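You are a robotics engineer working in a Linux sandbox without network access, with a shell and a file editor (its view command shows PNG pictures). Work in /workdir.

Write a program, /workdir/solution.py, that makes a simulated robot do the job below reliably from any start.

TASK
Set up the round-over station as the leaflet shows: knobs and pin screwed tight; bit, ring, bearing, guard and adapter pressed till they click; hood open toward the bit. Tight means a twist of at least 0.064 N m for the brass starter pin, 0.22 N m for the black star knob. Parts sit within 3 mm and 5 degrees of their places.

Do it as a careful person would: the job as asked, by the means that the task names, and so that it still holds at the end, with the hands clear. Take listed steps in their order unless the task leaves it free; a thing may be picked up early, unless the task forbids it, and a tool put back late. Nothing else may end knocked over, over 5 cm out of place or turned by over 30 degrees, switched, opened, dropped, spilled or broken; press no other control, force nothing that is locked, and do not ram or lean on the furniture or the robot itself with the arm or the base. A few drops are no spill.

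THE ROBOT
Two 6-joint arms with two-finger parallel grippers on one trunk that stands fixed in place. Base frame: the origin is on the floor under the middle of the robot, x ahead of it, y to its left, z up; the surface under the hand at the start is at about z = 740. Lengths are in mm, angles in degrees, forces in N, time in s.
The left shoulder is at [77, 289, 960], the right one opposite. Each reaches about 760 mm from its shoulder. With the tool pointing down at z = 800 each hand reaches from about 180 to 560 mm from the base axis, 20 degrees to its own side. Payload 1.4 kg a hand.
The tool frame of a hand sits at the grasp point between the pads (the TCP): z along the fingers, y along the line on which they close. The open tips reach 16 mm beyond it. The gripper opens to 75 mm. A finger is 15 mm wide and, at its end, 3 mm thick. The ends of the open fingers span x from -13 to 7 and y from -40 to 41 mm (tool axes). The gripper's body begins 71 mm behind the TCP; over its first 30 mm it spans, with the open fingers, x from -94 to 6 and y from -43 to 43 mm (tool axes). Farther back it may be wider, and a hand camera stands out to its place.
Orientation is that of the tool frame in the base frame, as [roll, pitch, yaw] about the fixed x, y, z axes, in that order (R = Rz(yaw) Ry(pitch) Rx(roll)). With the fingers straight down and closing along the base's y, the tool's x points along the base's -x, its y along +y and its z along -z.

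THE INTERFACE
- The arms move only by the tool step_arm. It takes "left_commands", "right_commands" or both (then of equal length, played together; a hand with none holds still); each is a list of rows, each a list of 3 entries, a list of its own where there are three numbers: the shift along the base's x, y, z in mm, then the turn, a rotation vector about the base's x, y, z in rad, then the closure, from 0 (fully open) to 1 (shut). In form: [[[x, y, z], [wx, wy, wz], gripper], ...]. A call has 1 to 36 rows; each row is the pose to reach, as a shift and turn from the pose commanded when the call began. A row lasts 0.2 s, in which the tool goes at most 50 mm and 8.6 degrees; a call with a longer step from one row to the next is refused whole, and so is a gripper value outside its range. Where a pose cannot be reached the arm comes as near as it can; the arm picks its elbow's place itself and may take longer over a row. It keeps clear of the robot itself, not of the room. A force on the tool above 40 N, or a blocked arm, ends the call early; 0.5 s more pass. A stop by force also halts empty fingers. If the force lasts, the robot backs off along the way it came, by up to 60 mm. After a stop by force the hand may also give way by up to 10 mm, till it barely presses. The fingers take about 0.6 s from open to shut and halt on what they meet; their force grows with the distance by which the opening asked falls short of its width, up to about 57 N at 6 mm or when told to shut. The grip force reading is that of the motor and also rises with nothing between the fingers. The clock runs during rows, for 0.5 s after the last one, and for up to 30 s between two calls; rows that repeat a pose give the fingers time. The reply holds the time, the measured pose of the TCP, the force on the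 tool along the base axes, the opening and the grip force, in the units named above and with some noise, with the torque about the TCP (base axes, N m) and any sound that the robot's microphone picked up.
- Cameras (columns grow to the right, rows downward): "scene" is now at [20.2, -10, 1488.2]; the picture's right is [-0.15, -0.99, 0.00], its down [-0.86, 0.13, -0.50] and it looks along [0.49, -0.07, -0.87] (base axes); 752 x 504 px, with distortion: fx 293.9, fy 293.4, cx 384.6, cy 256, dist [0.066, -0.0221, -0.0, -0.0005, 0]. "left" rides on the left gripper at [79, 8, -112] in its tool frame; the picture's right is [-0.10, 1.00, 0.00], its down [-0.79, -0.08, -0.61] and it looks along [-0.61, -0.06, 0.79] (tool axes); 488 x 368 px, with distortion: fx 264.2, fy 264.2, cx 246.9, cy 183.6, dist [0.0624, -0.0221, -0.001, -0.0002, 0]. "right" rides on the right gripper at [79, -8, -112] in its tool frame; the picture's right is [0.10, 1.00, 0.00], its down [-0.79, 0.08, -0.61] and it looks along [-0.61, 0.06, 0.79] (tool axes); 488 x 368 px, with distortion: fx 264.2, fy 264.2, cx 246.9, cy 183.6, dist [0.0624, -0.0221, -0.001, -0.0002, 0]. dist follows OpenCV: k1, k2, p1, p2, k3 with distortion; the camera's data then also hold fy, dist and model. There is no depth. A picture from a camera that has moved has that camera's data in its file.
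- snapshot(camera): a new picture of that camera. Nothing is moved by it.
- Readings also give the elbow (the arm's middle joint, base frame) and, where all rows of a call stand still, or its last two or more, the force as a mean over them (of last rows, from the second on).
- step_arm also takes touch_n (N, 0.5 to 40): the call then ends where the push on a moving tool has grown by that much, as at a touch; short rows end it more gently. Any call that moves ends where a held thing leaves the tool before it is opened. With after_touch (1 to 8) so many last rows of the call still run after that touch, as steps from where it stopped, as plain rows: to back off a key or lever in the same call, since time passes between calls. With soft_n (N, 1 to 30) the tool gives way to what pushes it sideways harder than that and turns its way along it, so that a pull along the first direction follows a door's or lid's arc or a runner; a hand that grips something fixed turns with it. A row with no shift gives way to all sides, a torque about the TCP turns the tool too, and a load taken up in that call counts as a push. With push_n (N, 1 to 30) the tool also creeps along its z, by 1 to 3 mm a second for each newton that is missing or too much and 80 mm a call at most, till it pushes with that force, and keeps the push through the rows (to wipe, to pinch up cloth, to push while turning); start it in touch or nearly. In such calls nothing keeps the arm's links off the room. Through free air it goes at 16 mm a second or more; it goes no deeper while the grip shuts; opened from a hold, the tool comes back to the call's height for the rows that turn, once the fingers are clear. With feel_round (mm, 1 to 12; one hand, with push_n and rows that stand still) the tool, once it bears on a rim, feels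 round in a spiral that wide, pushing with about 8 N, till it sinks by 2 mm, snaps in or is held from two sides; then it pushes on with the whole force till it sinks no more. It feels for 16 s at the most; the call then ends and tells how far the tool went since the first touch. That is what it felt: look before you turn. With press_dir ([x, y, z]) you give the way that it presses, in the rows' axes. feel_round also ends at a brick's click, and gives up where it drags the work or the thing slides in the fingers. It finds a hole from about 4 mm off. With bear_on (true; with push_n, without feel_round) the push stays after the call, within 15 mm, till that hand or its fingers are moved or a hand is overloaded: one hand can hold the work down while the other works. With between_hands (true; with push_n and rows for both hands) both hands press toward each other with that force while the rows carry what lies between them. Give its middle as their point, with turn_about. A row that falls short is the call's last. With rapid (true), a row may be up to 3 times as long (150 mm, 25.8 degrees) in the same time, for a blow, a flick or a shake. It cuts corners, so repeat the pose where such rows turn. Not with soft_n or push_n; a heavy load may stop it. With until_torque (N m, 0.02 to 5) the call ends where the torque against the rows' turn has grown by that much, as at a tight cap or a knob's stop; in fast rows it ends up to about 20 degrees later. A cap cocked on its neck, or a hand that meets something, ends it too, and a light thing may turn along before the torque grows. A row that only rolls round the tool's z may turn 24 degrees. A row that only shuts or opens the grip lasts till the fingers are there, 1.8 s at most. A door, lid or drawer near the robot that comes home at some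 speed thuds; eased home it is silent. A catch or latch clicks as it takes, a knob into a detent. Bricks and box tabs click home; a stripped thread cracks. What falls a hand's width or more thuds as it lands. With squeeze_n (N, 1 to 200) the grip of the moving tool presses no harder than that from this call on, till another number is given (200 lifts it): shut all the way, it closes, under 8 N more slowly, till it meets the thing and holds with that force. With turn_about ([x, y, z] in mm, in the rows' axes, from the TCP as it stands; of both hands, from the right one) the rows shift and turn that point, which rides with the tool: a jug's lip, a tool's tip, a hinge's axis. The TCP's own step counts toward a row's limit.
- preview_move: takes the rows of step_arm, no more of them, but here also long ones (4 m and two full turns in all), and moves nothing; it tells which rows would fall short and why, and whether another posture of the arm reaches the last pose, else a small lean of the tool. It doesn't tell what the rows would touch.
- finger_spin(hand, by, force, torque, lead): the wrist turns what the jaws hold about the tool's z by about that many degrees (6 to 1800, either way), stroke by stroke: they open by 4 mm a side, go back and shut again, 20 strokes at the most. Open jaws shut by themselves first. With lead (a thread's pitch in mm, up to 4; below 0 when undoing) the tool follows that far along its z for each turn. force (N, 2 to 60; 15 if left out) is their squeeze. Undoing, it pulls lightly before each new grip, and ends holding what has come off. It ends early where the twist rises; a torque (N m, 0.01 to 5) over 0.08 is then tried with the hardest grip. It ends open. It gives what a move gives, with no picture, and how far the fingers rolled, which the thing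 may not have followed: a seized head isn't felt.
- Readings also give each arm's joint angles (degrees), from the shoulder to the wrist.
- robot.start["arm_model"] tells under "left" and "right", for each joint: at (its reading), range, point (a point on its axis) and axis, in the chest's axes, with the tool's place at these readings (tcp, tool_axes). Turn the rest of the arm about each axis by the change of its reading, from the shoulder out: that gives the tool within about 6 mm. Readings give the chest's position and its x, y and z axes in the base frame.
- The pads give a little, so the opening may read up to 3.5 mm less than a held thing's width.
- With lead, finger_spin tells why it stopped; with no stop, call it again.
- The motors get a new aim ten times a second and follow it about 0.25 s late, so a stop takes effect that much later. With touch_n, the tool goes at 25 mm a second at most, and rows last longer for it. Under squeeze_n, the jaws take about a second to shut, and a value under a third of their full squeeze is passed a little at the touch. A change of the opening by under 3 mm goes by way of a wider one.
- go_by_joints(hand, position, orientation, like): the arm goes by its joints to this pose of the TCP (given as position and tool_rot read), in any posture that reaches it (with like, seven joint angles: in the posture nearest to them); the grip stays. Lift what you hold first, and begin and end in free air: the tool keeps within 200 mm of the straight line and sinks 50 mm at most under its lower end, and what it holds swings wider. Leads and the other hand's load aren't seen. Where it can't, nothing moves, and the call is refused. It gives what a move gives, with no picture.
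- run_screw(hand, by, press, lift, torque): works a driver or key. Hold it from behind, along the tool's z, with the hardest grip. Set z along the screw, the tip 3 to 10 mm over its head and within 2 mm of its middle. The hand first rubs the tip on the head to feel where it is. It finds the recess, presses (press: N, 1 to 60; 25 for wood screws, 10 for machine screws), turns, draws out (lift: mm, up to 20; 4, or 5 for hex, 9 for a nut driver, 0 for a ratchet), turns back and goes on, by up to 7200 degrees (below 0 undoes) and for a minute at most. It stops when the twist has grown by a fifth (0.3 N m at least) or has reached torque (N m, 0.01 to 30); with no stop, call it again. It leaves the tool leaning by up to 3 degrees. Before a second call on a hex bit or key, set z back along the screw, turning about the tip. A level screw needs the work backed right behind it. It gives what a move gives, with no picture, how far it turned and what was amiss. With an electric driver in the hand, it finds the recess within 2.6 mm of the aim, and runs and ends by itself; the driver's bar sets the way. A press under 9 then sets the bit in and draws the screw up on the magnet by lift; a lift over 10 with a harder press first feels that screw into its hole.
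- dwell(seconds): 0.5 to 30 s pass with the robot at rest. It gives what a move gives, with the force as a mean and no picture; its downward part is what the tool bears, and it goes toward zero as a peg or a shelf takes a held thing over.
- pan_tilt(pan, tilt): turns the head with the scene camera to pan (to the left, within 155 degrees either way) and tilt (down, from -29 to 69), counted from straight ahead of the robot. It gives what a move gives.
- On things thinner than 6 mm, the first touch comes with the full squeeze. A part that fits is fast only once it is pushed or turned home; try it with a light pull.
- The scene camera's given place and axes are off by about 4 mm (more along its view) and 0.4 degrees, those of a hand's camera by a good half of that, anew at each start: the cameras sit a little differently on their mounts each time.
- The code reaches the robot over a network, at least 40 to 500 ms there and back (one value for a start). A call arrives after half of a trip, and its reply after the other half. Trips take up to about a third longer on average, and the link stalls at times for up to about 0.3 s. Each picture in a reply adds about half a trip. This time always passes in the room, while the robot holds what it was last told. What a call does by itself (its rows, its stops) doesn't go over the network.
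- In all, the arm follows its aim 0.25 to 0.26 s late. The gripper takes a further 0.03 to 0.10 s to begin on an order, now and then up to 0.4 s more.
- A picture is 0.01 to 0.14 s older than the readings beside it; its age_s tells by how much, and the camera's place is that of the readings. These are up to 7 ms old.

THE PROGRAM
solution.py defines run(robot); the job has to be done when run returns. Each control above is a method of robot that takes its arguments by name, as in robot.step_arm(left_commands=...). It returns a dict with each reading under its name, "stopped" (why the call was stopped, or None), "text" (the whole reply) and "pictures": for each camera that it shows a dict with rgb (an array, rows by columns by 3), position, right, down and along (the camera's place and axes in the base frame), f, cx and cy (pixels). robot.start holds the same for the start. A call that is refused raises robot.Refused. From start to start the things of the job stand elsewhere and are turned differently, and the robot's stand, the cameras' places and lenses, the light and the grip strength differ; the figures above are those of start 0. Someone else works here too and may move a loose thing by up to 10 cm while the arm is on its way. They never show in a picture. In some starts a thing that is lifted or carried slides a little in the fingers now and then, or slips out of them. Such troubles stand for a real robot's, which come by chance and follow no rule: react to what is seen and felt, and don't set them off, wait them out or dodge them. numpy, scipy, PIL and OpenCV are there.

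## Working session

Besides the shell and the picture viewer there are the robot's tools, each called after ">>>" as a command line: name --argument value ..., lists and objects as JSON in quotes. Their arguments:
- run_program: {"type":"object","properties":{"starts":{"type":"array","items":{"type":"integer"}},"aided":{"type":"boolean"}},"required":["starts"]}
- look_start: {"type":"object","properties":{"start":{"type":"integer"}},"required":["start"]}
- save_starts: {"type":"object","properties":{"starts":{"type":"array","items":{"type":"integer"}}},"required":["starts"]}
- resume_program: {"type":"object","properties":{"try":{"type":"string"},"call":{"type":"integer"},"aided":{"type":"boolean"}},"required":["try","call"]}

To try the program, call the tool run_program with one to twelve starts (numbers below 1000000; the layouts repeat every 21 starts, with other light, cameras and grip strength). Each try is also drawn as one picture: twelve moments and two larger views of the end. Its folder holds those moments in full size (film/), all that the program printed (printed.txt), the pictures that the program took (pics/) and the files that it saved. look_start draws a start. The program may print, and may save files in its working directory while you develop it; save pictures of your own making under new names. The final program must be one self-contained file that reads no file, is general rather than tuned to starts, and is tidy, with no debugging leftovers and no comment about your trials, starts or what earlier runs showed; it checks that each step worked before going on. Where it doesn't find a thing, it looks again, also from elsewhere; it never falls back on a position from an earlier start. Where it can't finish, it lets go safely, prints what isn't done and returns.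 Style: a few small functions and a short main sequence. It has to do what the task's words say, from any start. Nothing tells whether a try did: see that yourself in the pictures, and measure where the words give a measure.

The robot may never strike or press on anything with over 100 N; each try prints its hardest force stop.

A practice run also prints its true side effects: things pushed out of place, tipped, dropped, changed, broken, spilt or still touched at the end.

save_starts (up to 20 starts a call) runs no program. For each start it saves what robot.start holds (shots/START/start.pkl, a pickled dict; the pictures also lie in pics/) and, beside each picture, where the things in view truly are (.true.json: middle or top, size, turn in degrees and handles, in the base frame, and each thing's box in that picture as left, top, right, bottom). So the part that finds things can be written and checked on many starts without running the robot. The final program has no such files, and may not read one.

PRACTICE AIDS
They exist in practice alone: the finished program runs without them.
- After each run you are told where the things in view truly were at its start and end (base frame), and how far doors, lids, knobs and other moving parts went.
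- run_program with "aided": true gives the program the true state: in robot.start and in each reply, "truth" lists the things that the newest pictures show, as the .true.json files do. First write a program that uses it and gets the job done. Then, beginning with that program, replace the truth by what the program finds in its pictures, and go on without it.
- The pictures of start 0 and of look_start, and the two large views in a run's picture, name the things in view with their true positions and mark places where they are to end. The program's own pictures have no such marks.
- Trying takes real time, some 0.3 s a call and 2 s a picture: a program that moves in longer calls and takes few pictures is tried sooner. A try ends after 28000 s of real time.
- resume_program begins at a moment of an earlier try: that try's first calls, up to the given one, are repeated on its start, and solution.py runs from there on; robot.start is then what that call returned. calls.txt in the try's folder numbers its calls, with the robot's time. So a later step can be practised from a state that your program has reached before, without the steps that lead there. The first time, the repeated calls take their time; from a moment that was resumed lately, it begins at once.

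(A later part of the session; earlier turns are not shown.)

```bash
cd /workdir; wc -l src/*.py; cat src/s1_shapes.py
```

```text
  302 src/s1_shapes.py
   70 src/s2_kin.py
  514 src/s3_world.py
  199 src/s4_motion.py
  153 src/s5_plan.py
  402 src/s6_job.py
 1640 total
"""Sets up the round-over station as its leaflet shows.

Every thing has a small solid model. Its edges are fitted to each picture, and one
Kalman filter joins these fits to the places of the things, the seat of a part in the
fingers and the errors of the arms and cameras. Lengths are in mm, angles in rad.
"""
from collections import namedtuple
from contextlib import suppress
from functools import lru_cache, partial
from itertools import product

import cv2
import numpy as np
from numpy.linalg import inv, norm
from scipy.ndimage import grey_closing
from scipy.spatial import ConvexHull
from scipy.spatial.transform import Rotation

TABLE, NOWHERE = 740.0, -1000.0
HANDS = ("left", "right")
DEG = np.pi / 180


class Trouble(Exception):
    """A step did not work."""


class Lost(Trouble):
    """A part is not where it was thought to be."""


# ---------------------------------------------------------------- poses

def pose(shift=(0, 0, 0), turn=(0, 0, 0)):
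    T = np.eye(4)
    T[:3, :3], T[:3, 3] = Rotation.from_rotvec(turn).as_matrix(), shift
    return T


def at(x=0.0, y=0.0, z=0.0, yaw=0.0):
    return pose((x, y, z), (0, 0, yaw))


def moved(T, step):
    """T shifted and turned about its own origin, along the base axes."""
    out = pose(T[:3, 3] + step[:3], step[3:])
    out[:3, :3] = out[:3, :3] @ T[:3, :3]
    return out


def step_between(A, B):
    """The step for which moved(A, step) is B."""
    return np.r_[B[:3, 3] - A[:3, 3], Rotation.from_matrix(B[:3, :3] @ A[:3, :3].T).as_rotvec()]


def carry(T, points):
    return points @ T[:3, :3].T + T[:3, 3]


def adjoint(T):
    R = T[:3, :3]
    return np.block([[R, np.cross(T[:3, 3], R.T).T], [np.zeros((3, 3)), R]])


def yaw_of(T):
    return np.arctan2(T[1, 0], T[0, 0])


def tilt_of(T):
    return np.arccos(np.clip(T[2, 2], -1, 1))


def degrees(first, last, gap):
    return np.arange(first, last + .1, gap) * DEG


def unit(v):
    return v / (norm(v, axis=-1, keepdims=True) + 1e-12)


# ---------------------------------------------------------------- solids

def line(a, b, gap=3.0):
    """Samples (place and direction) of a straight edge."""
    a, b = np.array(a, float), np.array(b, float)
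    length = norm(b - a)
    n = int(max(1, min(length / gap, 8 + length / 10)))
    return np.c_[a + np.outer((np.arange(n) + .5) / n, b - a), np.tile(unit(b - a), (n, 1))]


def loop(outline, z):
    corners = np.c_[outline, np.full(len(outline), z)]
    return np.vstack([line(a, b) for a, b in zip(corners, np.roll(corners, -1, 0))])


def circle(x, y, r, z):
    a = np.linspace(0, 2 * np.pi, int(10 + 2 * r), endpoint=False)
    return np.c_[x + r * np.cos(a), y + r * np.sin(a), z + 0 * a, -np.sin(a), np.cos(a), 0 * a]


class Solid:
    """A convex piece with its colour, its edges and upright bores (x, y, radius)."""

    def __init__(self, corners, colour, edges=(), bores=(), barrel=None):
        self.corners = np.array(corners, float)
        self.colour, self.bores, self.barrel = colour, bores, barrel
        self.edges = np.vstack([*edges, np.zeros((0, 6))])
        hull = ConvexHull(self.corners)
        self.planes = np.unique(hull.equations.round(5), axis=0)
        self.volume = hull.volume - sum(np.pi * r * r for _, _, r in bores) * np.ptp(self.corners[:, 2])
        self.middle = (self.corners.max(0) + self.corners.min(0)) / 2
        self.radius = norm(self.corners - self.middle, axis=1).max()

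    def edges_from(self, eye):
        """The edges, with the two sides of a cylinder as that eye sees them."""
        if not self.barrel:
            return self.edges
        x, y, r, low, high = self.barrel
        toward = np.arctan2(eye[1] - y, eye[0] - x)
        aside = np.arccos(min(1, r / np.hypot(eye[0] - x, eye[1] - y)))
        feet = [(x + r * np.cos(a), y + r * np.sin(a)) for a in (toward - aside, toward + aside)]
        return np.vstack([self.edges] + [line((*p, low), (*p, high), 2) for p in feet])


def slab(outline, low, high):
    return [(*p, z) for p in outline for z in (low, high)]


def rectangle(x0, x1, y0, y1):
    return [(x0, y0), (x1, y0), (x1, y1), (x0, y1)]


def box(x0, x1, y0, y1, low, high, colour, bores=(), marks=()):
    outline = rectangle(x0, x1, y0, y1)
    edges = [loop(outline, low), loop(outline, high), *marks]
    edges += [line((*p, low), (*p, high)) for p in outline] + [circle(*b, high) for b in bores]
    return Solid(slab(outline, low, high), colour, edges, bores)


def rod(r, low, high, colour, bore=0, marks=(), x=0, y=0):
    rims = [circle(x, y, radius, z) for radius in (r, bore) if radius for z in (low, high)]
    return Solid(np.vstack(rims)[:, :3], colour, [*rims, *marks],
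                 [(x, y, bore)] if bore else [], (x, y, r, low, high))


def disc(r):
    return circle(0, 0, r, 0)[:, :2]


METAL = (np.nan,) * 3
WHITE, BLACK, DARK, GREY = (175, 182, 185), (25, 26, 29), (48, 50, 53), (58, 65, 72)
WOOD, BOARD, BRASS, SLATE = (165, 145, 110), (115, 88, 58), (120, 92, 34), (105, 115, 120)
YELLOW, ORANGE, RED, BLUE = (158, 128, 32), (175, 82, 30), (152, 51, 46), (31, 58, 112)
CHERRY = (145, 100, 72)


def plate_shape():
    """From the middle of the recess, at the top; x points away from the robot."""
    arrow = [(0, 110.3), (-6.9, 96.1), (-2.2, 96.1), (-2.2, 76.8), (2.2, 76.8), (2.2, 96.1), (6.9, 96.1)]
    marks = [circle(x, y, 4, 0) for x in (-62.5, 133.5) for y in (-137.8, 137.8)]
    marks += [loop(np.add(arrow, (-54.5, 0)), 0), circle(0, 0, 28, -6.4)]
    foot = rectangle(-74.3, 144.8, -149.5, 149.5)
    return [box(-74.6, 145.1, -149.8, 149.8, -6.4, 0, WHITE, [(0, 0, 28), (-50, -64.9, 3.1)], marks),
            Solid(slab(foot, -39.8, -6.4), BLACK, [loop(foot, -39.8)], [(0, 0, 28)]),
            Solid(slab(disc(28), -30, -6.4), BLACK, [circle(0, 0, 21.7, -6.4)], [(0, 0, 21.7)]),
            rod(12.2, -30, -11.4, METAL, 5.6),
            rod(3, 0, 15.5, METAL, x=68, y=100), rod(3, 0, 15.5, METAL, x=68, y=-100)]


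def holder_shape():
    return [box(-120, 120, -80, 80, 0, 18, WOOD, [(-95, 48, 6.9), (-95, 0, 3.5)]),
            rod(21, 18, 26, CHERRY, x=23, y=40), rod(6, 18, 23.2, CHERRY, x=-95, y=-48),
            box(40.2, 54.2, -62.2, -18.2, 18, 38, CHERRY),
            *[box(92.3, 106.3, y - 30, y + 30, 18, 46, CHERRY) for y in (-41, 41)],
            *[rod(2.5, 18, 26, METAL, x=-41, y=y) for y in (-40, 40)]]


def bit_shape():
    solids = [rod(5.8, 0, 25.4, METAL), rod(2.9, 40.3, 49.4, METAL)]
    angles = np.array([-85, -65, -45, -25, -5, 15, 35, 55, 78]) * DEG
    radii = np.array([10.9, 11.9, 12.1, 13.8, 15.9, 16.2, 16.2, 16.2, 16.2])
    for side in (1, -1):
        rim = side * np.c_[radii * np.cos(angles), radii * np.sin(angles)]
        edges = [line((*p, z), (*q, z)) for k, z in ((1, 25.4), (1, 33.8), (.6, 40.3))
                 for p, q in zip(k * rim[:-1], k * rim[1:])]
        rim = np.vstack([rim, -rim[:1]])
        solids += [Solid(slab(rim, 25.4, 33.8), YELLOW, edges), Solid(slab(.6 * rim, 33.8, 40.3), YELLOW)]
    return solids


def knob_shape():
    a = np.linspace(0, 2 * np.pi, 40, endpoint=False)
    star = np.c_[np.cos(a), np.sin(a)] * (14.75 + 2.55 * np.cos(5 * a))[:, None]
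    edges = [loop(star, 42), loop(star, 55.5), circle(0, 0, 3.5, 55.5)]
    lobes = [Solid(slab(np.roll(star, 3 - 8 * i, 0)[:7], 42, 55.5), DARK) for i in range(5)]
    return [rod(8.7, 0, 42, DARK), Solid(slab(disc(12.2), 42, 55.5), DARK, edges), *lobes]


def fence_shape():
    """From the middle between its two holes, at the underside."""
    bridge = [line((x, -29.7, z), (x, 29.7, z)) for x in (16.6, 26.4) for z in (0, 5.7)]
    solids = [box(-58.4, -40.5, -140, 140, 28.4, 49.9, METAL),
              Solid(slab(rectangle(16.6, 26.4, -29.7, 29.7), 0, 5.7), METAL, bridge)]
    for s in (-1, 1):
        solids += [box(-58.4, -40.5, s * 22.2, s * 140, 0, 28.4, BOARD),
                   box(-40.5, 26.4, s * 29.7, s * 140, 0, 5.7, METAL, [(0, s * 100, 3.3)])]
        solids += [rod(2.95, 49.9, 58.9, METAL, x=-49.4, y=s * y) for y in (14, 72, 112)]
    return solids


def hood_shape():
    """Open toward -x."""
    outer, inner = rectangle(-28, 28.3, -29.2, 29.2), rectangle(-28, 25.3, -26.2, 26.2)
    foot = outer + inner[::-1]
    edges = [loop(outer, 35.1), loop(foot, 0), line((*inner[0], 32.1), (*inner[3], 32.1))]
    edges += [line((*p, 0), (*p, 35.1)) for p in outer] + [line((*p, 0), (*p, 32.1)) for p in inner[::3]]
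    walls = rectangle(-28, 28.3, -29.2, -26.2), rectangle(-28, 28.3, 26.2, 29.2), rectangle(25.3, 28.3, -29.2, 29.2)
    return [Solid(slab(outer, 32.1, 35.1), GREY, edges), rod(15.8, 35.1, 54, GREY, 12.8),
            *[Solid(slab(wall, 0, 32.1), GREY) for wall in walls]]


def feather_shape():
    """From the middle between its two holes, at the underside of the bar; so is the guard."""
    return [box(-9.2, 8, -33.7, 33.7, 0, 9.7, YELLOW, [(0, -20, 3.1), (0, 20, 3.1)]),
            box(-18.4, -9.2, -33.7, 33.7, -7.2, 9.7, YELLOW), box(-8.5, 7.7, -11.1, 11.1, 9.7, 27.2, YELLOW),
            Solid(slab(rectangle(-18.4, -9.2, -31.7, 31.7), -28, -7.2), YELLOW)]


def guard_shape():
    return [box(-9.1, 8, -25, 25, 0, 17.7, ORANGE, [(0, -14, 3.1), (0, 14, 3.1)]),
            box(-51.2, -9.1, -25.4, 25.4, 0, 3.7, ORANGE), box(-53.8, -51.2, -25.4, 25.4, -19.4, 3.7, ORANGE)]


def leaflet_shape():
    corners = np.array([(0, -210, 0), (0, 210, 0), (149, 210, 258), (149, -210, 258)], float)
    edges = [line(a, b) for a, b in zip(corners, np.roll(corners, -1, 0))]
    return [Solid([*corners, *(corners + (3, 0, 0))], WHITE, edges)]


def finger_shape(side):
    """One finger in the tool frame, with the gripper shut."""
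    sections = [[(front, side * outer, z), (back, side * inner, z), (front, side * inner, z),
                 (back, side * (.3 * inner + .7 * outer), z)]
                for z, front, back, inner, outer in ((16, 5.1, -4, 0, 2.95), (8, 6.25, -12.5, 0, 3.55),
                                                     (-9, 5, -25.6, .3, 7.3), (-26, 6.4, -42.8, 1.8, 12.5),
                                                     (-44, 6.2, -56, 2, 20.4), (-72, 8, -85, 2, 27))]
    solids = []
    for i, (a, b) in enumerate(zip(sections, sections[1:])):
        edges = [line(a[k], b[k], 1.5) for k in (0, 1) if i < 4] + ([line(a[2], a[0], .9)] if i == 0 else [])
        solids.append(Solid(a + b, (55, 55, 60), edges))
    return solids


SHAPES = {
    "table": [Solid(slab(rectangle(100, 950, -620, 900), -20, 0), SLATE)],
    "stand": [Solid(slab(rectangle(-90, 186, -425, 425), 830, 890), BLACK)],
    "plate": plate_shape(), "leaflet": leaflet_shape(), "holder": holder_shape(),
    "bit": bit_shape(), "ring": [rod(27.7, 0, 6.4, RED, 17.9)],
    "pin": [rod(6.8, 0, 29, BRASS), rod(3, -9, 0, METAL)],
    "bearing": [rod(9.5, 0, 7.4, METAL, 8.1), rod(8.1, 0, 7.4, DARK, 5), rod(5, 0, 7.4, METAL)],
    "knob": knob_shape(), "featherboard": feather_shape(), "guard": guard_shape(),
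    "fence": fence_shape(), "hood": hood_shape(),
    "adapter": [rod(19.6, 0, 20.3, BLUE), rod(17.2, 20.3, 44.9, BLUE, 13.3)],
    "palm": [Solid(slab(rectangle(-94, 10, -68, 68), -101, -55), DARK)],
}
FINGERS = {side: finger_shape(side) for side in (-1, 1)}
ON_HOLDER = {
    "bit": at(-95, 48, 4), "pin": at(-95, 0, 18), "bearing": at(-95, -48, 23.2), "ring": at(23, 40, 26),
    "left knob": at(-41, 40, 18, -.31), "right knob": at(-41, -40, 18, -.31), "guard": at(47.2, -40.2, 38),
    "left featherboard": at(99.3, 41, 46), "right featherboard": at(99.3, -41, 46),
}
ROUND = ("bit", "ring", "bearing", "pin", "knob", "adapter")


def kind_of(name):
    return name.split()[-1]


def corners_of(name):
    return np.vstack([solid.corners for solid in SHAPES[kind_of(name)]])


def centre_of(name):
    solids = SHAPES[kind_of(name)]
    return np.average([solid.middle for solid in solids], 0, [solid.volume for solid in solids])


@lru_cache
def stances(kind):
    """The poses in which a part rests steadily on a level surface, with its centre over the origin."""
    spins, found = degrees(0, 330 * (kind == "bit"), 30), []
    points = np.vstack([carry(at(yaw=spin), corners_of(kind) - centre_of(kind)) for spin in spins])
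    rocked = np.c_[np.cos(degrees(0, 330, 30)), np.sin(degrees(0, 330, 30)), np.full(12, 2.5)]
    up = lambda T: abs(T[2, 2]) if kind in ("ring", "bearing") else tilt_of(T) if kind in ROUND else T[2, :3]
    for *normal, depth in sorted(ConvexHull(points).equations, key=lambda plane: -plane[3]):
        T = pose((0, 0, -depth), Rotation.align_vectors([(0, 0, -1)], [normal])[0].as_rotvec())
        steady = (points @ T[:3, :3].T @ unit(rocked).T).min(0).max() < depth + .1
        if steady and all(norm(up(T) - up(other)) > .3 for other in found):
            found.append(T @ at(*-centre_of(kind)))
    return found
```

```bash
cd /workdir; cat src/s5_plan.py
```

```text
# ---------------------------------------------------------------- the leaflet's steps, and how to grip for them

# A part rests on a base. It meets its guide `entry` higher, coming from `aside` along x,
# and ends `short` of its rest until it is screwed or pressed home.
Place = namedtuple("Place", "base rest entry aside short", defaults=(0, 0, 0))
SEATS = {
    "bit": Place("plate", at(0, 0, -33.8), 22.4, short=3),
    "ring": Place("plate", at(0, 0, -6.4), 6.4, short=4),
    "bearing": Place("bit", at(0, 0, 40.3), 9.1, short=3),
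    "pin": Place("plate", at(-50, -65), 9, short=6),
    "fence": Place("plate", at(68), 15.5),
    "left knob": Place("plate", at(68, 100, 5.7), 9.8, short=6),
    "right knob": Place("plate", at(68, -100, 5.7), 9.8, short=6),
    "hood": Place("fence", at(-11.9), 5.7, aside=14),
    "adapter": Place("hood", at(0, 0, 35.1), 19, short=3),
    "right featherboard": Place("fence", at(-49.4, -92, 49.9), 9, aside=-4),
    "left featherboard": Place("fence", at(-49.4, 92, 49.9), 9, aside=-4),
    "guard": Place("fence", at(-49.4, 0, 49.9), 9, short=3),
}
PRESSED = ("bit", "bearing", "adapter", "guard")  # in the grip; the ring is pressed with the fingertips
THREADS = {"pin": (.16, 1.0), "knob": (.4, 1.5)}  # the twist to reach (N m), and degrees a row for the last stroke


class Grip:
    """Where the fingers take a part, in its frame: their width, how low their tips go, how far they overlap it."""

    def __init__(self, width, low, pad, yaws=(0,), x=0, ys=(0,)):
        self.width, self.low, self.pad, self.yaws, self.x, self.ys = width, low, pad, yaws, x, ys
        self.wide, self.loose = round(min(75, width + 16)), round(width + 8)

    def tool_on_part(self, yaw, pitch, y, pad):
        T = tool(self.x, y, self.low, yaw, pitch) @ at(-.5 + .36 * pad, 0, -16 + .93 * pad)
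        lowest = carry(T, np.array([(6.5, 0, 16), (-5, 0, 16), (-13, 0, 8)]))[:, 2].min()
        return raised(T, max(self.low - lowest, .9 * pad))


ALL_ROUND, ALONG, ACROSS = degrees(-180, 168, 12), degrees(0, 180, 180), degrees(90, 270, 180)
GRIPS = {
    "bit": [Grip(32.4, 27.5, 4), Grip(11.6, 10, 6)],
    "ring": [Grip(55.4, 2.5, 2)],
    "bearing": [Grip(19, .5, 4)],
    "pin": [Grip(13.6, 13, 8)],
    "knob": [Grip(34, 39, 9)],
    "adapter": [Grip(34.4, 28, 9)],
    "hood": [Grip(31.6, 38, 8, degrees(-180, 165, 15))],
    "fence": [Grip(18, 29, 11, ACROSS, -49.4, (0, -15, 15, -30, 30))],
    "featherboard": [Grip(22.2, 13, 8, ALONG), Grip(16.2, 13, 8, ACROSS)],
    "guard": [Grip(50, 4, 7, ALONG), Grip(17.1, 6, 6, ACROSS)],
}
Move = namedtuple("Move", "name hand grip hold start place end final")


@lru_cache
def holds_of(kind, grip):
    """The tool poses on a part in which the hand keeps off the rest of it, and how insecure each is."""
    options = list(product(grip.yaws, degrees(-130, 130, 5), grip.ys, {grip.pad, min(grip.pad, 4)}))
    holds = np.array([grip.tool_on_part(*option) for option in options])
    costs = np.array([abs(y) / 30 + (grip.pad - pad) for _, _, y, pad in options])
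    free = gaps_at([(at(), SHAPES[kind])], holds, hand_points(grip.loose)) > 0
    return holds[free], costs[free]


def spins_of(kind, T):
    """The turns about its own axis that are worth trying for a part at a pose."""
    if kind not in ROUND:
        return np.zeros(1)
    return ALL_ROUND if abs(T[2, 2]) > .85 else np.arctan2(T[2, 1], T[2, 0]) + ALONG


def rate(world, name, T, liked, seat=False):
    """For each hand, grip and hold: the cost of having the part at a pose, and the best turn for it there."""
    kind, obstacles, costs = kind_of(name), world.scene([*world.family(name), *HANDS]), []
    spins = spins_of(kind, T)
    for hand, grip in product(HANDS, GRIPS[kind]):
        holds, insecure = holds_of(kind, grip)
        tools = np.array([T @ at(yaw=spin) for spin in spins]) @ holds[:, None]
        pitch = np.arcsin(np.clip(-tools[..., 2, 0], -1, 1)) / DEG
        cost = insecure[:, None] / 2 + abs(pitch - liked) / 24 + np.maximum(abs(pitch) - 45, 0) / 3
        fine = (tools[..., 2, 2] < -.45) & (abs(tools[..., 2, 1]) < .45)
        if tilt_of(T) > 80 * DEG:
            fine[fine] = gaps_at([(T, SHAPES[kind])], raised(tools[fine], 20), hand_points(grip.loose)) > 0
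        cost[~fine] = np.inf
        if fine.any():
            cost[fine] += strain(hand, tools[fine], obstacles, grip.loose if seat else grip.wide)
        costs.append(cost)
    costs = np.vstack(costs)
    short_strokes = 25 / np.maximum(np.isfinite(costs).sum(1) - 3, .1) * (seat and kind in THREADS)
    return costs.min(1) + short_strokes, spins[costs.argmin(1)]


def has_room(world, name, place, margin):
    points = carry(world.pose(place.base) @ place.rest, thing_points(name))
    return clearance(world.scene(["table", *world.family(name), *HANDS]), points).min() > margin


def homes(world, name):
    """The free places on the holder and the station that are made for such a part."""
    places = [Place("holder", rest, 14) for other, rest in ON_HOLDER.items() if kind_of(other) == kind_of(name)]
    places += [seat for other, seat in SEATS.items() if kind_of(other) == kind_of(name)]
    twins = [other for other in SEATS if other != name and kind_of(other) == kind_of(name)]
    gap = lambda place, twin: norm(world.pose(twin)[:2, 3] - (world.pose(place.base) @ place.rest)[:2, 3])
    return [place for place in places if all(gap(place, twin) > 30 for twin in twins)]


def table_spots(world, name):
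    """Free spots on the table in front of the robot, the nearest to its middle first."""
    spots = sorted(product((270, 310), range(-300, 301, 25)), key=lambda spot: abs(spot[1]))
    others = world.scene(["table", *world.family(name), *HANDS])
    return [spot for spot in spots if clearance(others, carry(at(*spot, TABLE + 15), circle(0, 0, 30, 0)[:, :3])).min() > 20]


def stopovers(world, name):
    """Places where a part can be set down to be gripped anew."""
    kind, T = kind_of(name), world.pose(name)
    if name == "fence":
        x, y = T[:2, 3]
        places = [Place("table", at(a, b, 0, yaw_of(T) - turn))
                  for a, b, turn in product(np.arange(330, x + 20, 30), (y + 10, y + 40, y + 70), degrees(0, 30, 15))]
        return [place for place in places if has_room(world, name, place, 12)]
    places = [place for place in homes(world, name) if place is not SEATS[name] or kind in THREADS]
    spots = table_spots(world, name)
    for spot, stance in product(spots[:1] + sorted(spots, key=lambda spot: norm(spot - T[:2, 3]))[:1], stances(kind)):
        yaws = degrees(0, 0 if kind in ROUND and abs(stance[2, 2]) > .99 else 330, 30)
        places += [Place("table", at(*spot, 0, yaw) @ stance) for yaw in yaws]
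    return places


def next_move(world, name, liked):
    """The move into the part's seat or, if no grip serves for that, to the best stopover on the way.

    The tool's pitch is kept near the liked one.
    """
    kind, parent, places = kind_of(name), world.parent[name] or "table", [SEATS[name]]
    rated = lambda place, seat: rate(world, name, raised(world.pose(place.base) @ place.rest, place.short), liked, seat)
    start = Place(parent, inv(world.pose(parent)) @ world.pose(name), 14)
    (takes, take_spins), ratings = rated(start, False), [rated(places[0], True)]
    if (takes + ratings[0][0]).min() > 15:
        places += stopovers(world, name)
        ratings += [rated(place, False) for place in places[1:]]
    sets, set_spins = map(np.array, zip(*ratings))
    onward = np.r_[0, np.full(len(places) - 1, np.inf)]
    risks = [8 + place.entry / 4 + 10 * (tilt_of(place.rest) > DEG) for place in places[1:]]
    for _ in range(2):
        onward[1:] = (sets[1:] + (sets + onward[:, None]).min(0)).min(1) + risks
    total = takes + sets + onward[:, None]
    if np.isinf(total.min()):
        raise Trouble(f"no grip brings the {name} to its place")
    p, h = np.unravel_index(total.argmin(), total.shape)
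    hand, grip, hold = [(hand, grip, T) for hand, grip in product(HANDS, GRIPS[kind]) for T in holds_of(kind, grip)[0]][h]
    end = places[p].rest @ at(yaw=set_spins[p, h] - take_spins[h])
    return Move(name, hand, grip, at(yaw=take_spins[h]) @ hold, start, places[p], end, p == 0)
```

```bash
cd /workdir; cat src/s6_job.py
```

```text
# ---------------------------------------------------------------- finding things

def upright(first, last, gap, lift=0):
    return [at(z=lift, yaw=yaw) for yaw in degrees(first, last, gap)]


WHERE = {
    "plate": ((330, 600, -250, 150), upright(-20, 20, 5, 39.8)),
    "leaflet": ((560, 850, -400, 150), upright(-21, 21, 3)),
    "other leaflet": ((560, 850, 150, 800), upright(-21, 21, 3)),
    "holder": ((280, 680, 0, 480), upright(-45, 45, 5)),
    "fence": ((280, 700, -580, -150), upright(50, 130, 4)),
    "adapter": ((200, 720, -520, 100), [at()]),
    "hood": ((180, 680, -520, 100), upright(-180, 165, 15)),
}


def overview(cell, names):
    """Find things on the table with the head's camera, turning it for those that are missed."""
    for hand in HANDS:
        cell.park(hand)
    for pan, tilt in ((0, 60), (-15, 54), (15, 54)):
        cell.take(cell.robot.pan_tilt(pan=pan, tilt=tilt))
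        picture = cell.snapshot("scene")
        names = [name for name in names
                 if not search(cell.world, picture, name, (*WHERE[name][0], TABLE + 1), WHERE[name][1])]
        if not any("leaflet" not in name for name in names):
            return
    if "plate" in names or "holder" in names:
        raise Trouble("not found: " + ", ".join(names))


def survey(cell):
    for name, (area, _) in WHERE.items():
        cell.world.put(name, None, at(np.mean(area[:2]), np.mean(area[2:]), NOWHERE), STANDING)
    for name, rest in ON_HOLDER.items():
        cell.world.put(name, "holder", rest, SEATED)
    overview(cell, WHERE)


def viewpoint(world, name, spot, distance, eyes):
    """The easiest hand and tool pose with a free view of a spot, from another side than these eyes."""
    obstacles, views = world.scene([name, *HANDS]), []
    spot = surface(world, name, [spot])[0] + (0, 0, 15)
    angles = np.array(list(product(degrees(-90, 90, 30), degrees(-20, 55, 15))))
    poses = np.array([tool(*spot, *pair) @ at(0, 0, -distance) for pair in angles])
    for hand in HANDS:
        for T, cost in zip(poses, strain(hand, poses, obstacles, 75, (0,)) + abs(angles + (0, .2)) @ (.3, .8)):
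            eye = (T @ world.rest[hand + " camera"])[:3, 3]
            hidden = cast(obstacles, eye, unit(spot - eye)[None])[0][0] < norm(spot - eye)
            views.append((cost + 3 * hidden + 5 * any(norm(eye - other) < 80 for other in eyes), hand, T))
    return min(views, key=lambda view: view[0])


def resting_poses(kind):
    gap = min(20, 600 / norm(corners_of(kind) - centre_of(kind), axis=1).max())
    return [at(yaw=yaw) @ stance for stance in stances(kind)
            for yaw in degrees(0, 0 if kind in ROUND and abs(stance[2, 2]) > .99 else 359, gap)]


def guesses_for(world, name, last):
    """Poses that a part may have: about as it was last seen, or in a place that is made for it."""
    middle = at(*carry(last, centre_of(name)))
    turned = [middle @ at(yaw=yaw) @ inv(middle) @ last for yaw in degrees(0, 270, 90)]
    return turned + [raised(world.pose(place.base) @ place.rest, place.short) for place in homes(world, name)]


def view(cell, name, spot, distance, eyes):
    """Point a hand's camera at a spot. Returns that hand, or None if neither gets there."""
    cost, hand, T = viewpoint(cell.world, name, spot, distance, eyes)
    if np.isinf(cost):
        return None
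    cell.park(other_than(hand))
    cell.closure[hand] = 0
    cell.travel(hand, T)
    eyes.append(cell.world.pose(hand + " camera")[:3, 3])
    return hand


def examine(cell, name, spot, last, eyes):
    """Search round a spot with the hands' cameras, until two views from different sides agree."""
    world, kind, found, chances = cell.world, kind_of(name), False, 1
    marks = np.array([(0, 0, 0), (0, 0, 30 * (kind not in ("ring", "bearing"))), (30 * (kind not in ROUND), 0, 0)])
    for _ in range(5):
        reach, distance = (40, 90) if found else (130, 140)
        hand = chances and view(cell, name, spot, distance, eyes)
        if not hand:
            return False
        cell.look(hand, base="holder")
        area = (spot[0] - reach, spot[0] + reach, spot[1] - reach, spot[1] + reach, np.inf)
        if not search(world, cell.picture, name, area, resting_poses(kind), guesses_for(world, name, last), 50):
            chances -= 1
        elif found and norm(carry(world.pose(name), marks) - carry(last, marks), axis=1).max() < 7:
            return True
        else:
            last, found, chances = world.pose(name), True, chances + (not found)
            spot = carry(last, centre_of(name))[:2]
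    return False


def locate(cell, name):
    """Find a part anew: where it was last, then farther and farther off. Returns whether it was found."""
    world, eyes = cell.world, []
    if world.parent[name] == "holder":
        overview(cell, ["holder"])
    last = world.pose(name)
    centre = carry(last, centre_of(name))[:2]
    grid = sorted(product((270, 430, 590), range(-510, 520, 170)), key=lambda spot: norm(spot - centre))
    for spot in (centre, centre, *grid) * 2:
        world.put(name, None, at(*centre, NOWHERE), STANDING)
        if examine(cell, name, spot, last, eyes):
            return True
    return False


def sight(cell, hand, name, base="plate"):
    """Make sure of a part's pose. Returns whether the base matches its model as well."""
    shares = cell.look(hand, name, base)
    if not shares[name] >= SEEN:
        raise Lost(f"the {name} is not where it should be")
    return shares.get(cell.world.root(base)) != 0


# ---------------------------------------------------------------- taking and placing

def lower(cell, hand, name, goal, stop, entry=-9, most=6):
    """Steer the tool or its part down to `stop` over a goal, until a push or a click. Returns the height reached.

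    It waits over the guide's entry till it is in line, and goes straight on from there.
    """
    waits = 0
    for _ in range(40):
        miss = cell.miss(name, goal())
        height, aside = -miss[2], norm(miss[:2])
        if abs(height - stop) < (.8 if stop < 5 else 2) or cell.force(hand)[2] > most or cell.last_sound() == "snap":
            break
        stride = min(height - stop, max(3, .7 * (height - max(entry + 2, -2))))
        if entry + 1 < height < entry + 6 and aside > .8 and waits < 5:
            stride, waits = height - entry - 3, waits + 1
        elif entry + 6 < height and aside > 4.5 and waits < 2:
            stride, waits = min(stride, 0), waits + 1
        step = miss * (.9 if aside > 3 else .6) * (height > entry + 1)
        if cell.nudge(hand, name, np.r_[step[:2], -stride, step[3:]], max(1.6, stride / 3)):
            raise Trouble(f"the {hand} hand is blocked")
    return -cell.miss(name, goal())[2]


def end_of(world, move):
    return world.pose(move.place.base) @ move.end


def is_in(world, move):
    """Whether the part has entered its guide."""
    end, T, place, kind = end_of(world, move), world.pose(move.name), move.place, kind_of(move.name)
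    step = step_between(end, T)
    turned = tilt_of(inv(end) @ T) / 2 if kind in ROUND else norm(step[3:])
    return abs(step[2]) < max(place.short + 1.3, .6 * place.entry - .6) and norm(step[:2]) < 2.5 and turned < 4 * DEG


def on_thread(world, move):
    """Whether a screw stands in its seat, where it may not be pulled."""
    off = inv(end_of(world, move)) @ world.pose(move.name)
    near = norm(off[:2, 3]) < 5 and off[2, 3] < move.place.entry - 1 and tilt_of(off) < 12 * DEG
    return move.final and kind_of(move.name) in THREADS and near


def placed(world, move):
    return is_in(world, move) or on_thread(world, move)


def hold_now(world, move):
    return inv(world.pose(move.name)) @ world.pose(move.hand)


def grasp(cell, move):
    world, name, hand = cell.world, move.name, move.hand
    goal = lambda: world.pose(name) @ move.hold
    cell.park(other_than(hand))
    cell.closure[hand], cell.sounds = 1 - move.grip.wide / 75, ""
    cell.travel(hand, raised(goal(), 48))
    sight(cell, hand, name)
    lower(cell, hand, hand, goal, 22)
    sight(cell, hand, name)
    if lower(cell, hand, hand, goal, 0) > 3:
        raise Trouble(f"the fingers met something beside the {name}")
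    cell.jaws(hand, 0)
    if not -6 < world.opening[hand] - move.grip.width < 4:
        raise Lost(f"the fingers missed the {name}")
    world.attach(name, hand, doubt(1.2, 1, 2, 4))


def lift(cell, move):
    if cell.shift(move.hand, (0, 0, 40), 5, 2, touch_n=20):
        raise Trouble(f"the {move.name} does not come free")
    sight(cell, move.hand, move.name)
    pads = [carry(hold, np.array([0, 0, 10])) for hold in (move.hold, hold_now(cell.world, move))]
    if norm(pads[0] - pads[1]) > 9:
        raise Trouble(f"the {move.name} slid in the fingers")


def next_aim(misses):
    """Where a guide most likely is, given the offsets at which the part landed on its rim."""
    grid = np.array(list(product(np.linspace(-3, 3, 25), repeat=2)))
    near = lambda offset, width: np.exp(-.5 * np.square((grid - offset) / width).sum(1))
    return grid[np.prod([near(0, 1)] + [1 - .7 * near(miss, .6) for miss in misses], 0).argmax()]


def hover(cell, move, goal):
    """Carry the part to where it hangs free over a goal."""
    world, name, hand = cell.world, move.name, move.hand
    poses = np.array([raised(goal, move.place.entry + height) for height in range(30, 75, 6)])
    T = poses[np.minimum(gaps_at(world.scene([hand, name]), poses, thing_points(name)), 12).argmax()]
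    cell.travel(hand, T @ inv(world.pose(name)) @ world.pose(hand), 20)
    sight(cell, hand, name, move.place.base)


def insert(cell, move):
    """Set the part into its guide; where it lands on the rim, lift it and aim anew."""
    world, name, hand, place, misses = cell.world, move.name, move.hand, move.place, []
    beside = lambda: world.pose(place.base) @ at(place.aside) @ move.end
    goal = lambda: at(*next_aim(misses)) @ world.pose(place.base) @ at(-place.aside / 12) @ move.end
    stop = place.short if move.final and name in PRESSED else -4
    hover(cell, move, beside())
    for attempt in range(12):
        there = raised(end_of(world, move), place.short + 3) @ hold_now(world, move)
        if np.isinf(strain(hand, there[None], world.scene([name, *HANDS]), world.opening[hand], (0,))[0]):
            raise Trouble(f"the {name} has shifted too far in the fingers")
        lower(cell, hand, name, beside, place.entry + 9)
        sight(cell, hand, name, place.base)
        over = cell.aim[hand]
        lower(cell, hand, name, goal, stop, place.entry, min(5 + attempt / 2, 8))
        if sight(cell, hand, name, place.base) and is_in(world, move) or cell.last_sound() == "snap":
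            return
        misses.append(-cell.miss(name, end_of(world, move))[:2])
        cell.shift(hand, step_between(cell.aim[hand], raised(over, 2)), 3, 2)
    raise Trouble(f"the {name} does not go in")


def press(cell, hand):
    """Push straight down, harder each time, until the click."""
    for force in (8, 12, 15):
        if cell.last_sound() != "snap":
            cell.send(hand, [cell.aim[hand]], 9, push_n=force, press_dir=[0, 0, -1], bear_on=True)


def let_go(cell, move):
    world, name, hand = cell.world, move.name, move.hand
    if cell.force(hand)[2] > 5 and name not in PRESSED:
        cell.shift(hand, (0, 0, cell.force(hand)[2] / 2), 3, 2)
    off = inv(end_of(world, move)) @ world.pose(name)
    world.put(name, move.place.base, move.end @ at(yaw=yaw_of(off)), doubt(1.5, 2, 4, 3))
    cell.jaws(hand, world.opening[hand] + 10, 1.5 * (move.final and name in PRESSED))


def press_ring(cell, move):
    """Push it flush with the fingertips."""
    cell.shift(move.hand, (0, 0, 14), 5, 2)
    cell.jaws(move.hand, 43)
    goal = lambda: raised(end_of(cell.world, move), 6.4 - move.grip.low) @ move.hold
    lower(cell, move.hand, move.hand, goal, 4)
    press(cell, move.hand)


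def leave(cell, move):
    """Lift the hand off a part and check that it sits in its place."""
    world, name, place = cell.world, move.name, move.place
    cell.shift(move.hand, (0, 0, 40), 6, 2)
    sight(cell, move.hand, name)
    if move.final:
        off = inv(end_of(world, move)) @ world.pose(name)
        if norm(off[:3, 3]) > 2.5 or tilt_of(off) > 4 * DEG or cell.last_sound() == "pop":
            raise Trouble(f"the {name} does not sit fast in its place")
        world.put(name, place.base, move.end @ at(yaw=yaw_of(off) * (kind_of(name) in ROUND)), SEATED)


def put_down(cell, move):
    """Lower a part, however it lies in the fingers, onto a free spot of the table."""
    world, name, hand = cell.world, move.name, move.hand
    T = world.pose(move.start.base) @ move.start.rest
    spots = [(T[:2, 3], 0), *product(table_spots(world, name), degrees(-90, 90, 45))]
    tools = np.array([at(*spot, 0, yaw) @ at(*-T[:2, 3]) @ T @ move.hold for spot, yaw in spots])
    ends = tools @ inv(hold_now(world, move))
    tools[:, 2, 3] += TABLE + 2 - carry(ends[0], corners_of(name))[:, 2].min()
    crowded = [99 * (not has_room(world, name, Place(None, end), 15)) for end in tools @ inv(hold_now(world, move))]
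    end = tools[(strain(hand, tools, world.scene([name, *HANDS]), move.grip.wide) + crowded).argmin()]
    cell.travel(hand, raised(end, 50))
    lower(cell, hand, hand, lambda: end, -10, 40)


def withdraw(cell, move):
    """Get the hand empty and clear after a trouble; a part goes back to its place on the holder, or onto the table."""
    world, name, hand = cell.world, move.name, move.hand
    back = move._replace(place=move.start, end=move.start.rest, final=False)
    bases = lambda: [way.place.base for way in (move, back) if placed(world, way) and way.place.base != "table"]
    for way_out in (insert, put_down)[move.start.base == "table":]:
        if cell.held(hand) and not bases():
            with suppress(Trouble):
                way_out(cell, back)
    if cell.held(hand):
        with suppress(Trouble):
            lower(cell, hand, hand, partial(np.copy, world.pose(hand)), -99, 99)
        world.attach(name, next(iter(bases()), None), NUDGED)
    cell.jaws(hand, max(world.opening[hand] + 10, move.grip.wide))
    cell.shift(hand, (0, 0, 40), 6, 2)


# ---------------------------------------------------------------- screwing

def stroke_range(hand, tool_at, now, obstacles, opening):
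    """The lowest and highest angle, about the present one, at which the hand may hold a screw."""
    ends = []
    for way in (-1, 1):
        angles = now + way * degrees(0, 120, 4)
        costs = strain(hand, np.array([tool_at(a, 3) for a in angles[1:]]), obstacles, opening, (-3, 12))
        ends.append(angles[max(0, np.isinf([*costs, np.inf]).argmax() - 2)])
    middle = np.clip(np.mean(ends), now - 60 * DEG, now + 60 * DEG)
    return max(ends[0], middle - 65 * DEG), min(ends[1], middle + 65 * DEG)


def screw(cell, move):
    """Turn a part down its thread in quick strokes; once the twist rises, a slow one makes it tight."""
    world, name, hand = cell.world, move.name, move.hand
    axis, hold = world.pose(move.place.base) @ move.place.rest, inv(world.pose(name)) @ world.pose(hand)
    tool_at = lambda angle, height: axis @ at(z=height, yaw=angle) @ hold
    angle_now = lambda near: near + yaw_of(at(yaw=-near) @ inv(axis) @ world.pose(hand) @ inv(hold))

    def swing(first, last, height, pace=7, **options):
        angles = np.linspace(first, last, int(abs(last - first) / (pace * DEG)) + 2)[1:]
        return cell.send(hand, [cell.reading_for(hand, tool_at(a, height)) for a in angles], 2, **options) or ""

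    angle, height, snug = angle_now(0), np.clip(-cell.miss(name, axis)[2], 0, move.place.short), False
    low, high = stroke_range(hand, tool_at, angle, world.scene([name, *HANDS]), move.grip.loose)
    for _ in range(int(9 * 2 * np.pi / max(high - low, .4))):
        twist, pace = THREADS[kind_of(name)] if snug else (.07, 7)
        stopped = "torque" in swing(angle, low, height - 2.5, pace, until_torque=twist)
        if stopped and snug:
            return
        reached, snug = angle_now(low) if stopped else low, stopped
        height = max(0, height - (angle - reached) / (2 * np.pi))
        world.attach(name, move.place.base, SEATED)
        cell.jaws(hand, move.grip.loose + 2)
        swing(reached, high, height)
        cell.jaws(hand, 0)
        world.attach(name, hand, doubt(1, 1, 1, 3))
        angle = high
    raise Trouble(f"the {name} does not get tight")


# ---------------------------------------------------------------- the job

def carry_out(cell, move):
    world, name = cell.world, move.name
    grasp(cell, move)
    if not placed(world, move):
        lift(cell, move)
        insert(cell, move)
    if move.final and kind_of(name) in THREADS:
        screw(cell, move)
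    elif move.final and name in PRESSED:
        press(cell, move.hand)
    elif name != "ring" and -cell.miss(name, end_of(world, move))[2] > .8:
        lower(cell, move.hand, name, partial(end_of, world, move), -3, 99, 12)
    let_go(cell, move)
    if move.final and name == "ring":
        press_ring(cell, move)
    leave(cell, move)


def mount(cell, name):
    """Bring a part into its seat. After a trouble: free the hand, find the part anew, and grip it another way."""
    world, pitches = cell.world, [8, 25, -5] * 4
    unsure = name == "hood" or world.pose(name)[2, 3] < 0
    for _ in range(len(pitches)):
        move = None
        try:
            if unsure and not locate(cell, name):
                break
            move, unsure = next_move(world, name, pitches[0]), False
            carry_out(cell, move)
            if move.final:
                return
        except (Trouble, cell.robot.Refused) as trouble:
            print(f"Trouble: {trouble}.")
            if move:
                withdraw(cell, move)
            pitches, unsure = pitches[1:], isinstance(trouble, Lost) or not move or not world.parent[name]
    raise Trouble(f"the {name} could not be mounted")


def run(robot):
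    cell, to_do = Cell(robot), list(SEATS)
    try:
        survey(cell)
        while to_do:
            mount(cell, to_do[0])
            to_do.pop(0)
        print("The station is set up.")
    except (Trouble, robot.Refused) as trouble:
        print(f"Stopped: {trouble}. Not done: {', '.join(to_do)}.")
    for hand in HANDS:
        with suppress(Trouble):
            cell.park(hand)
```

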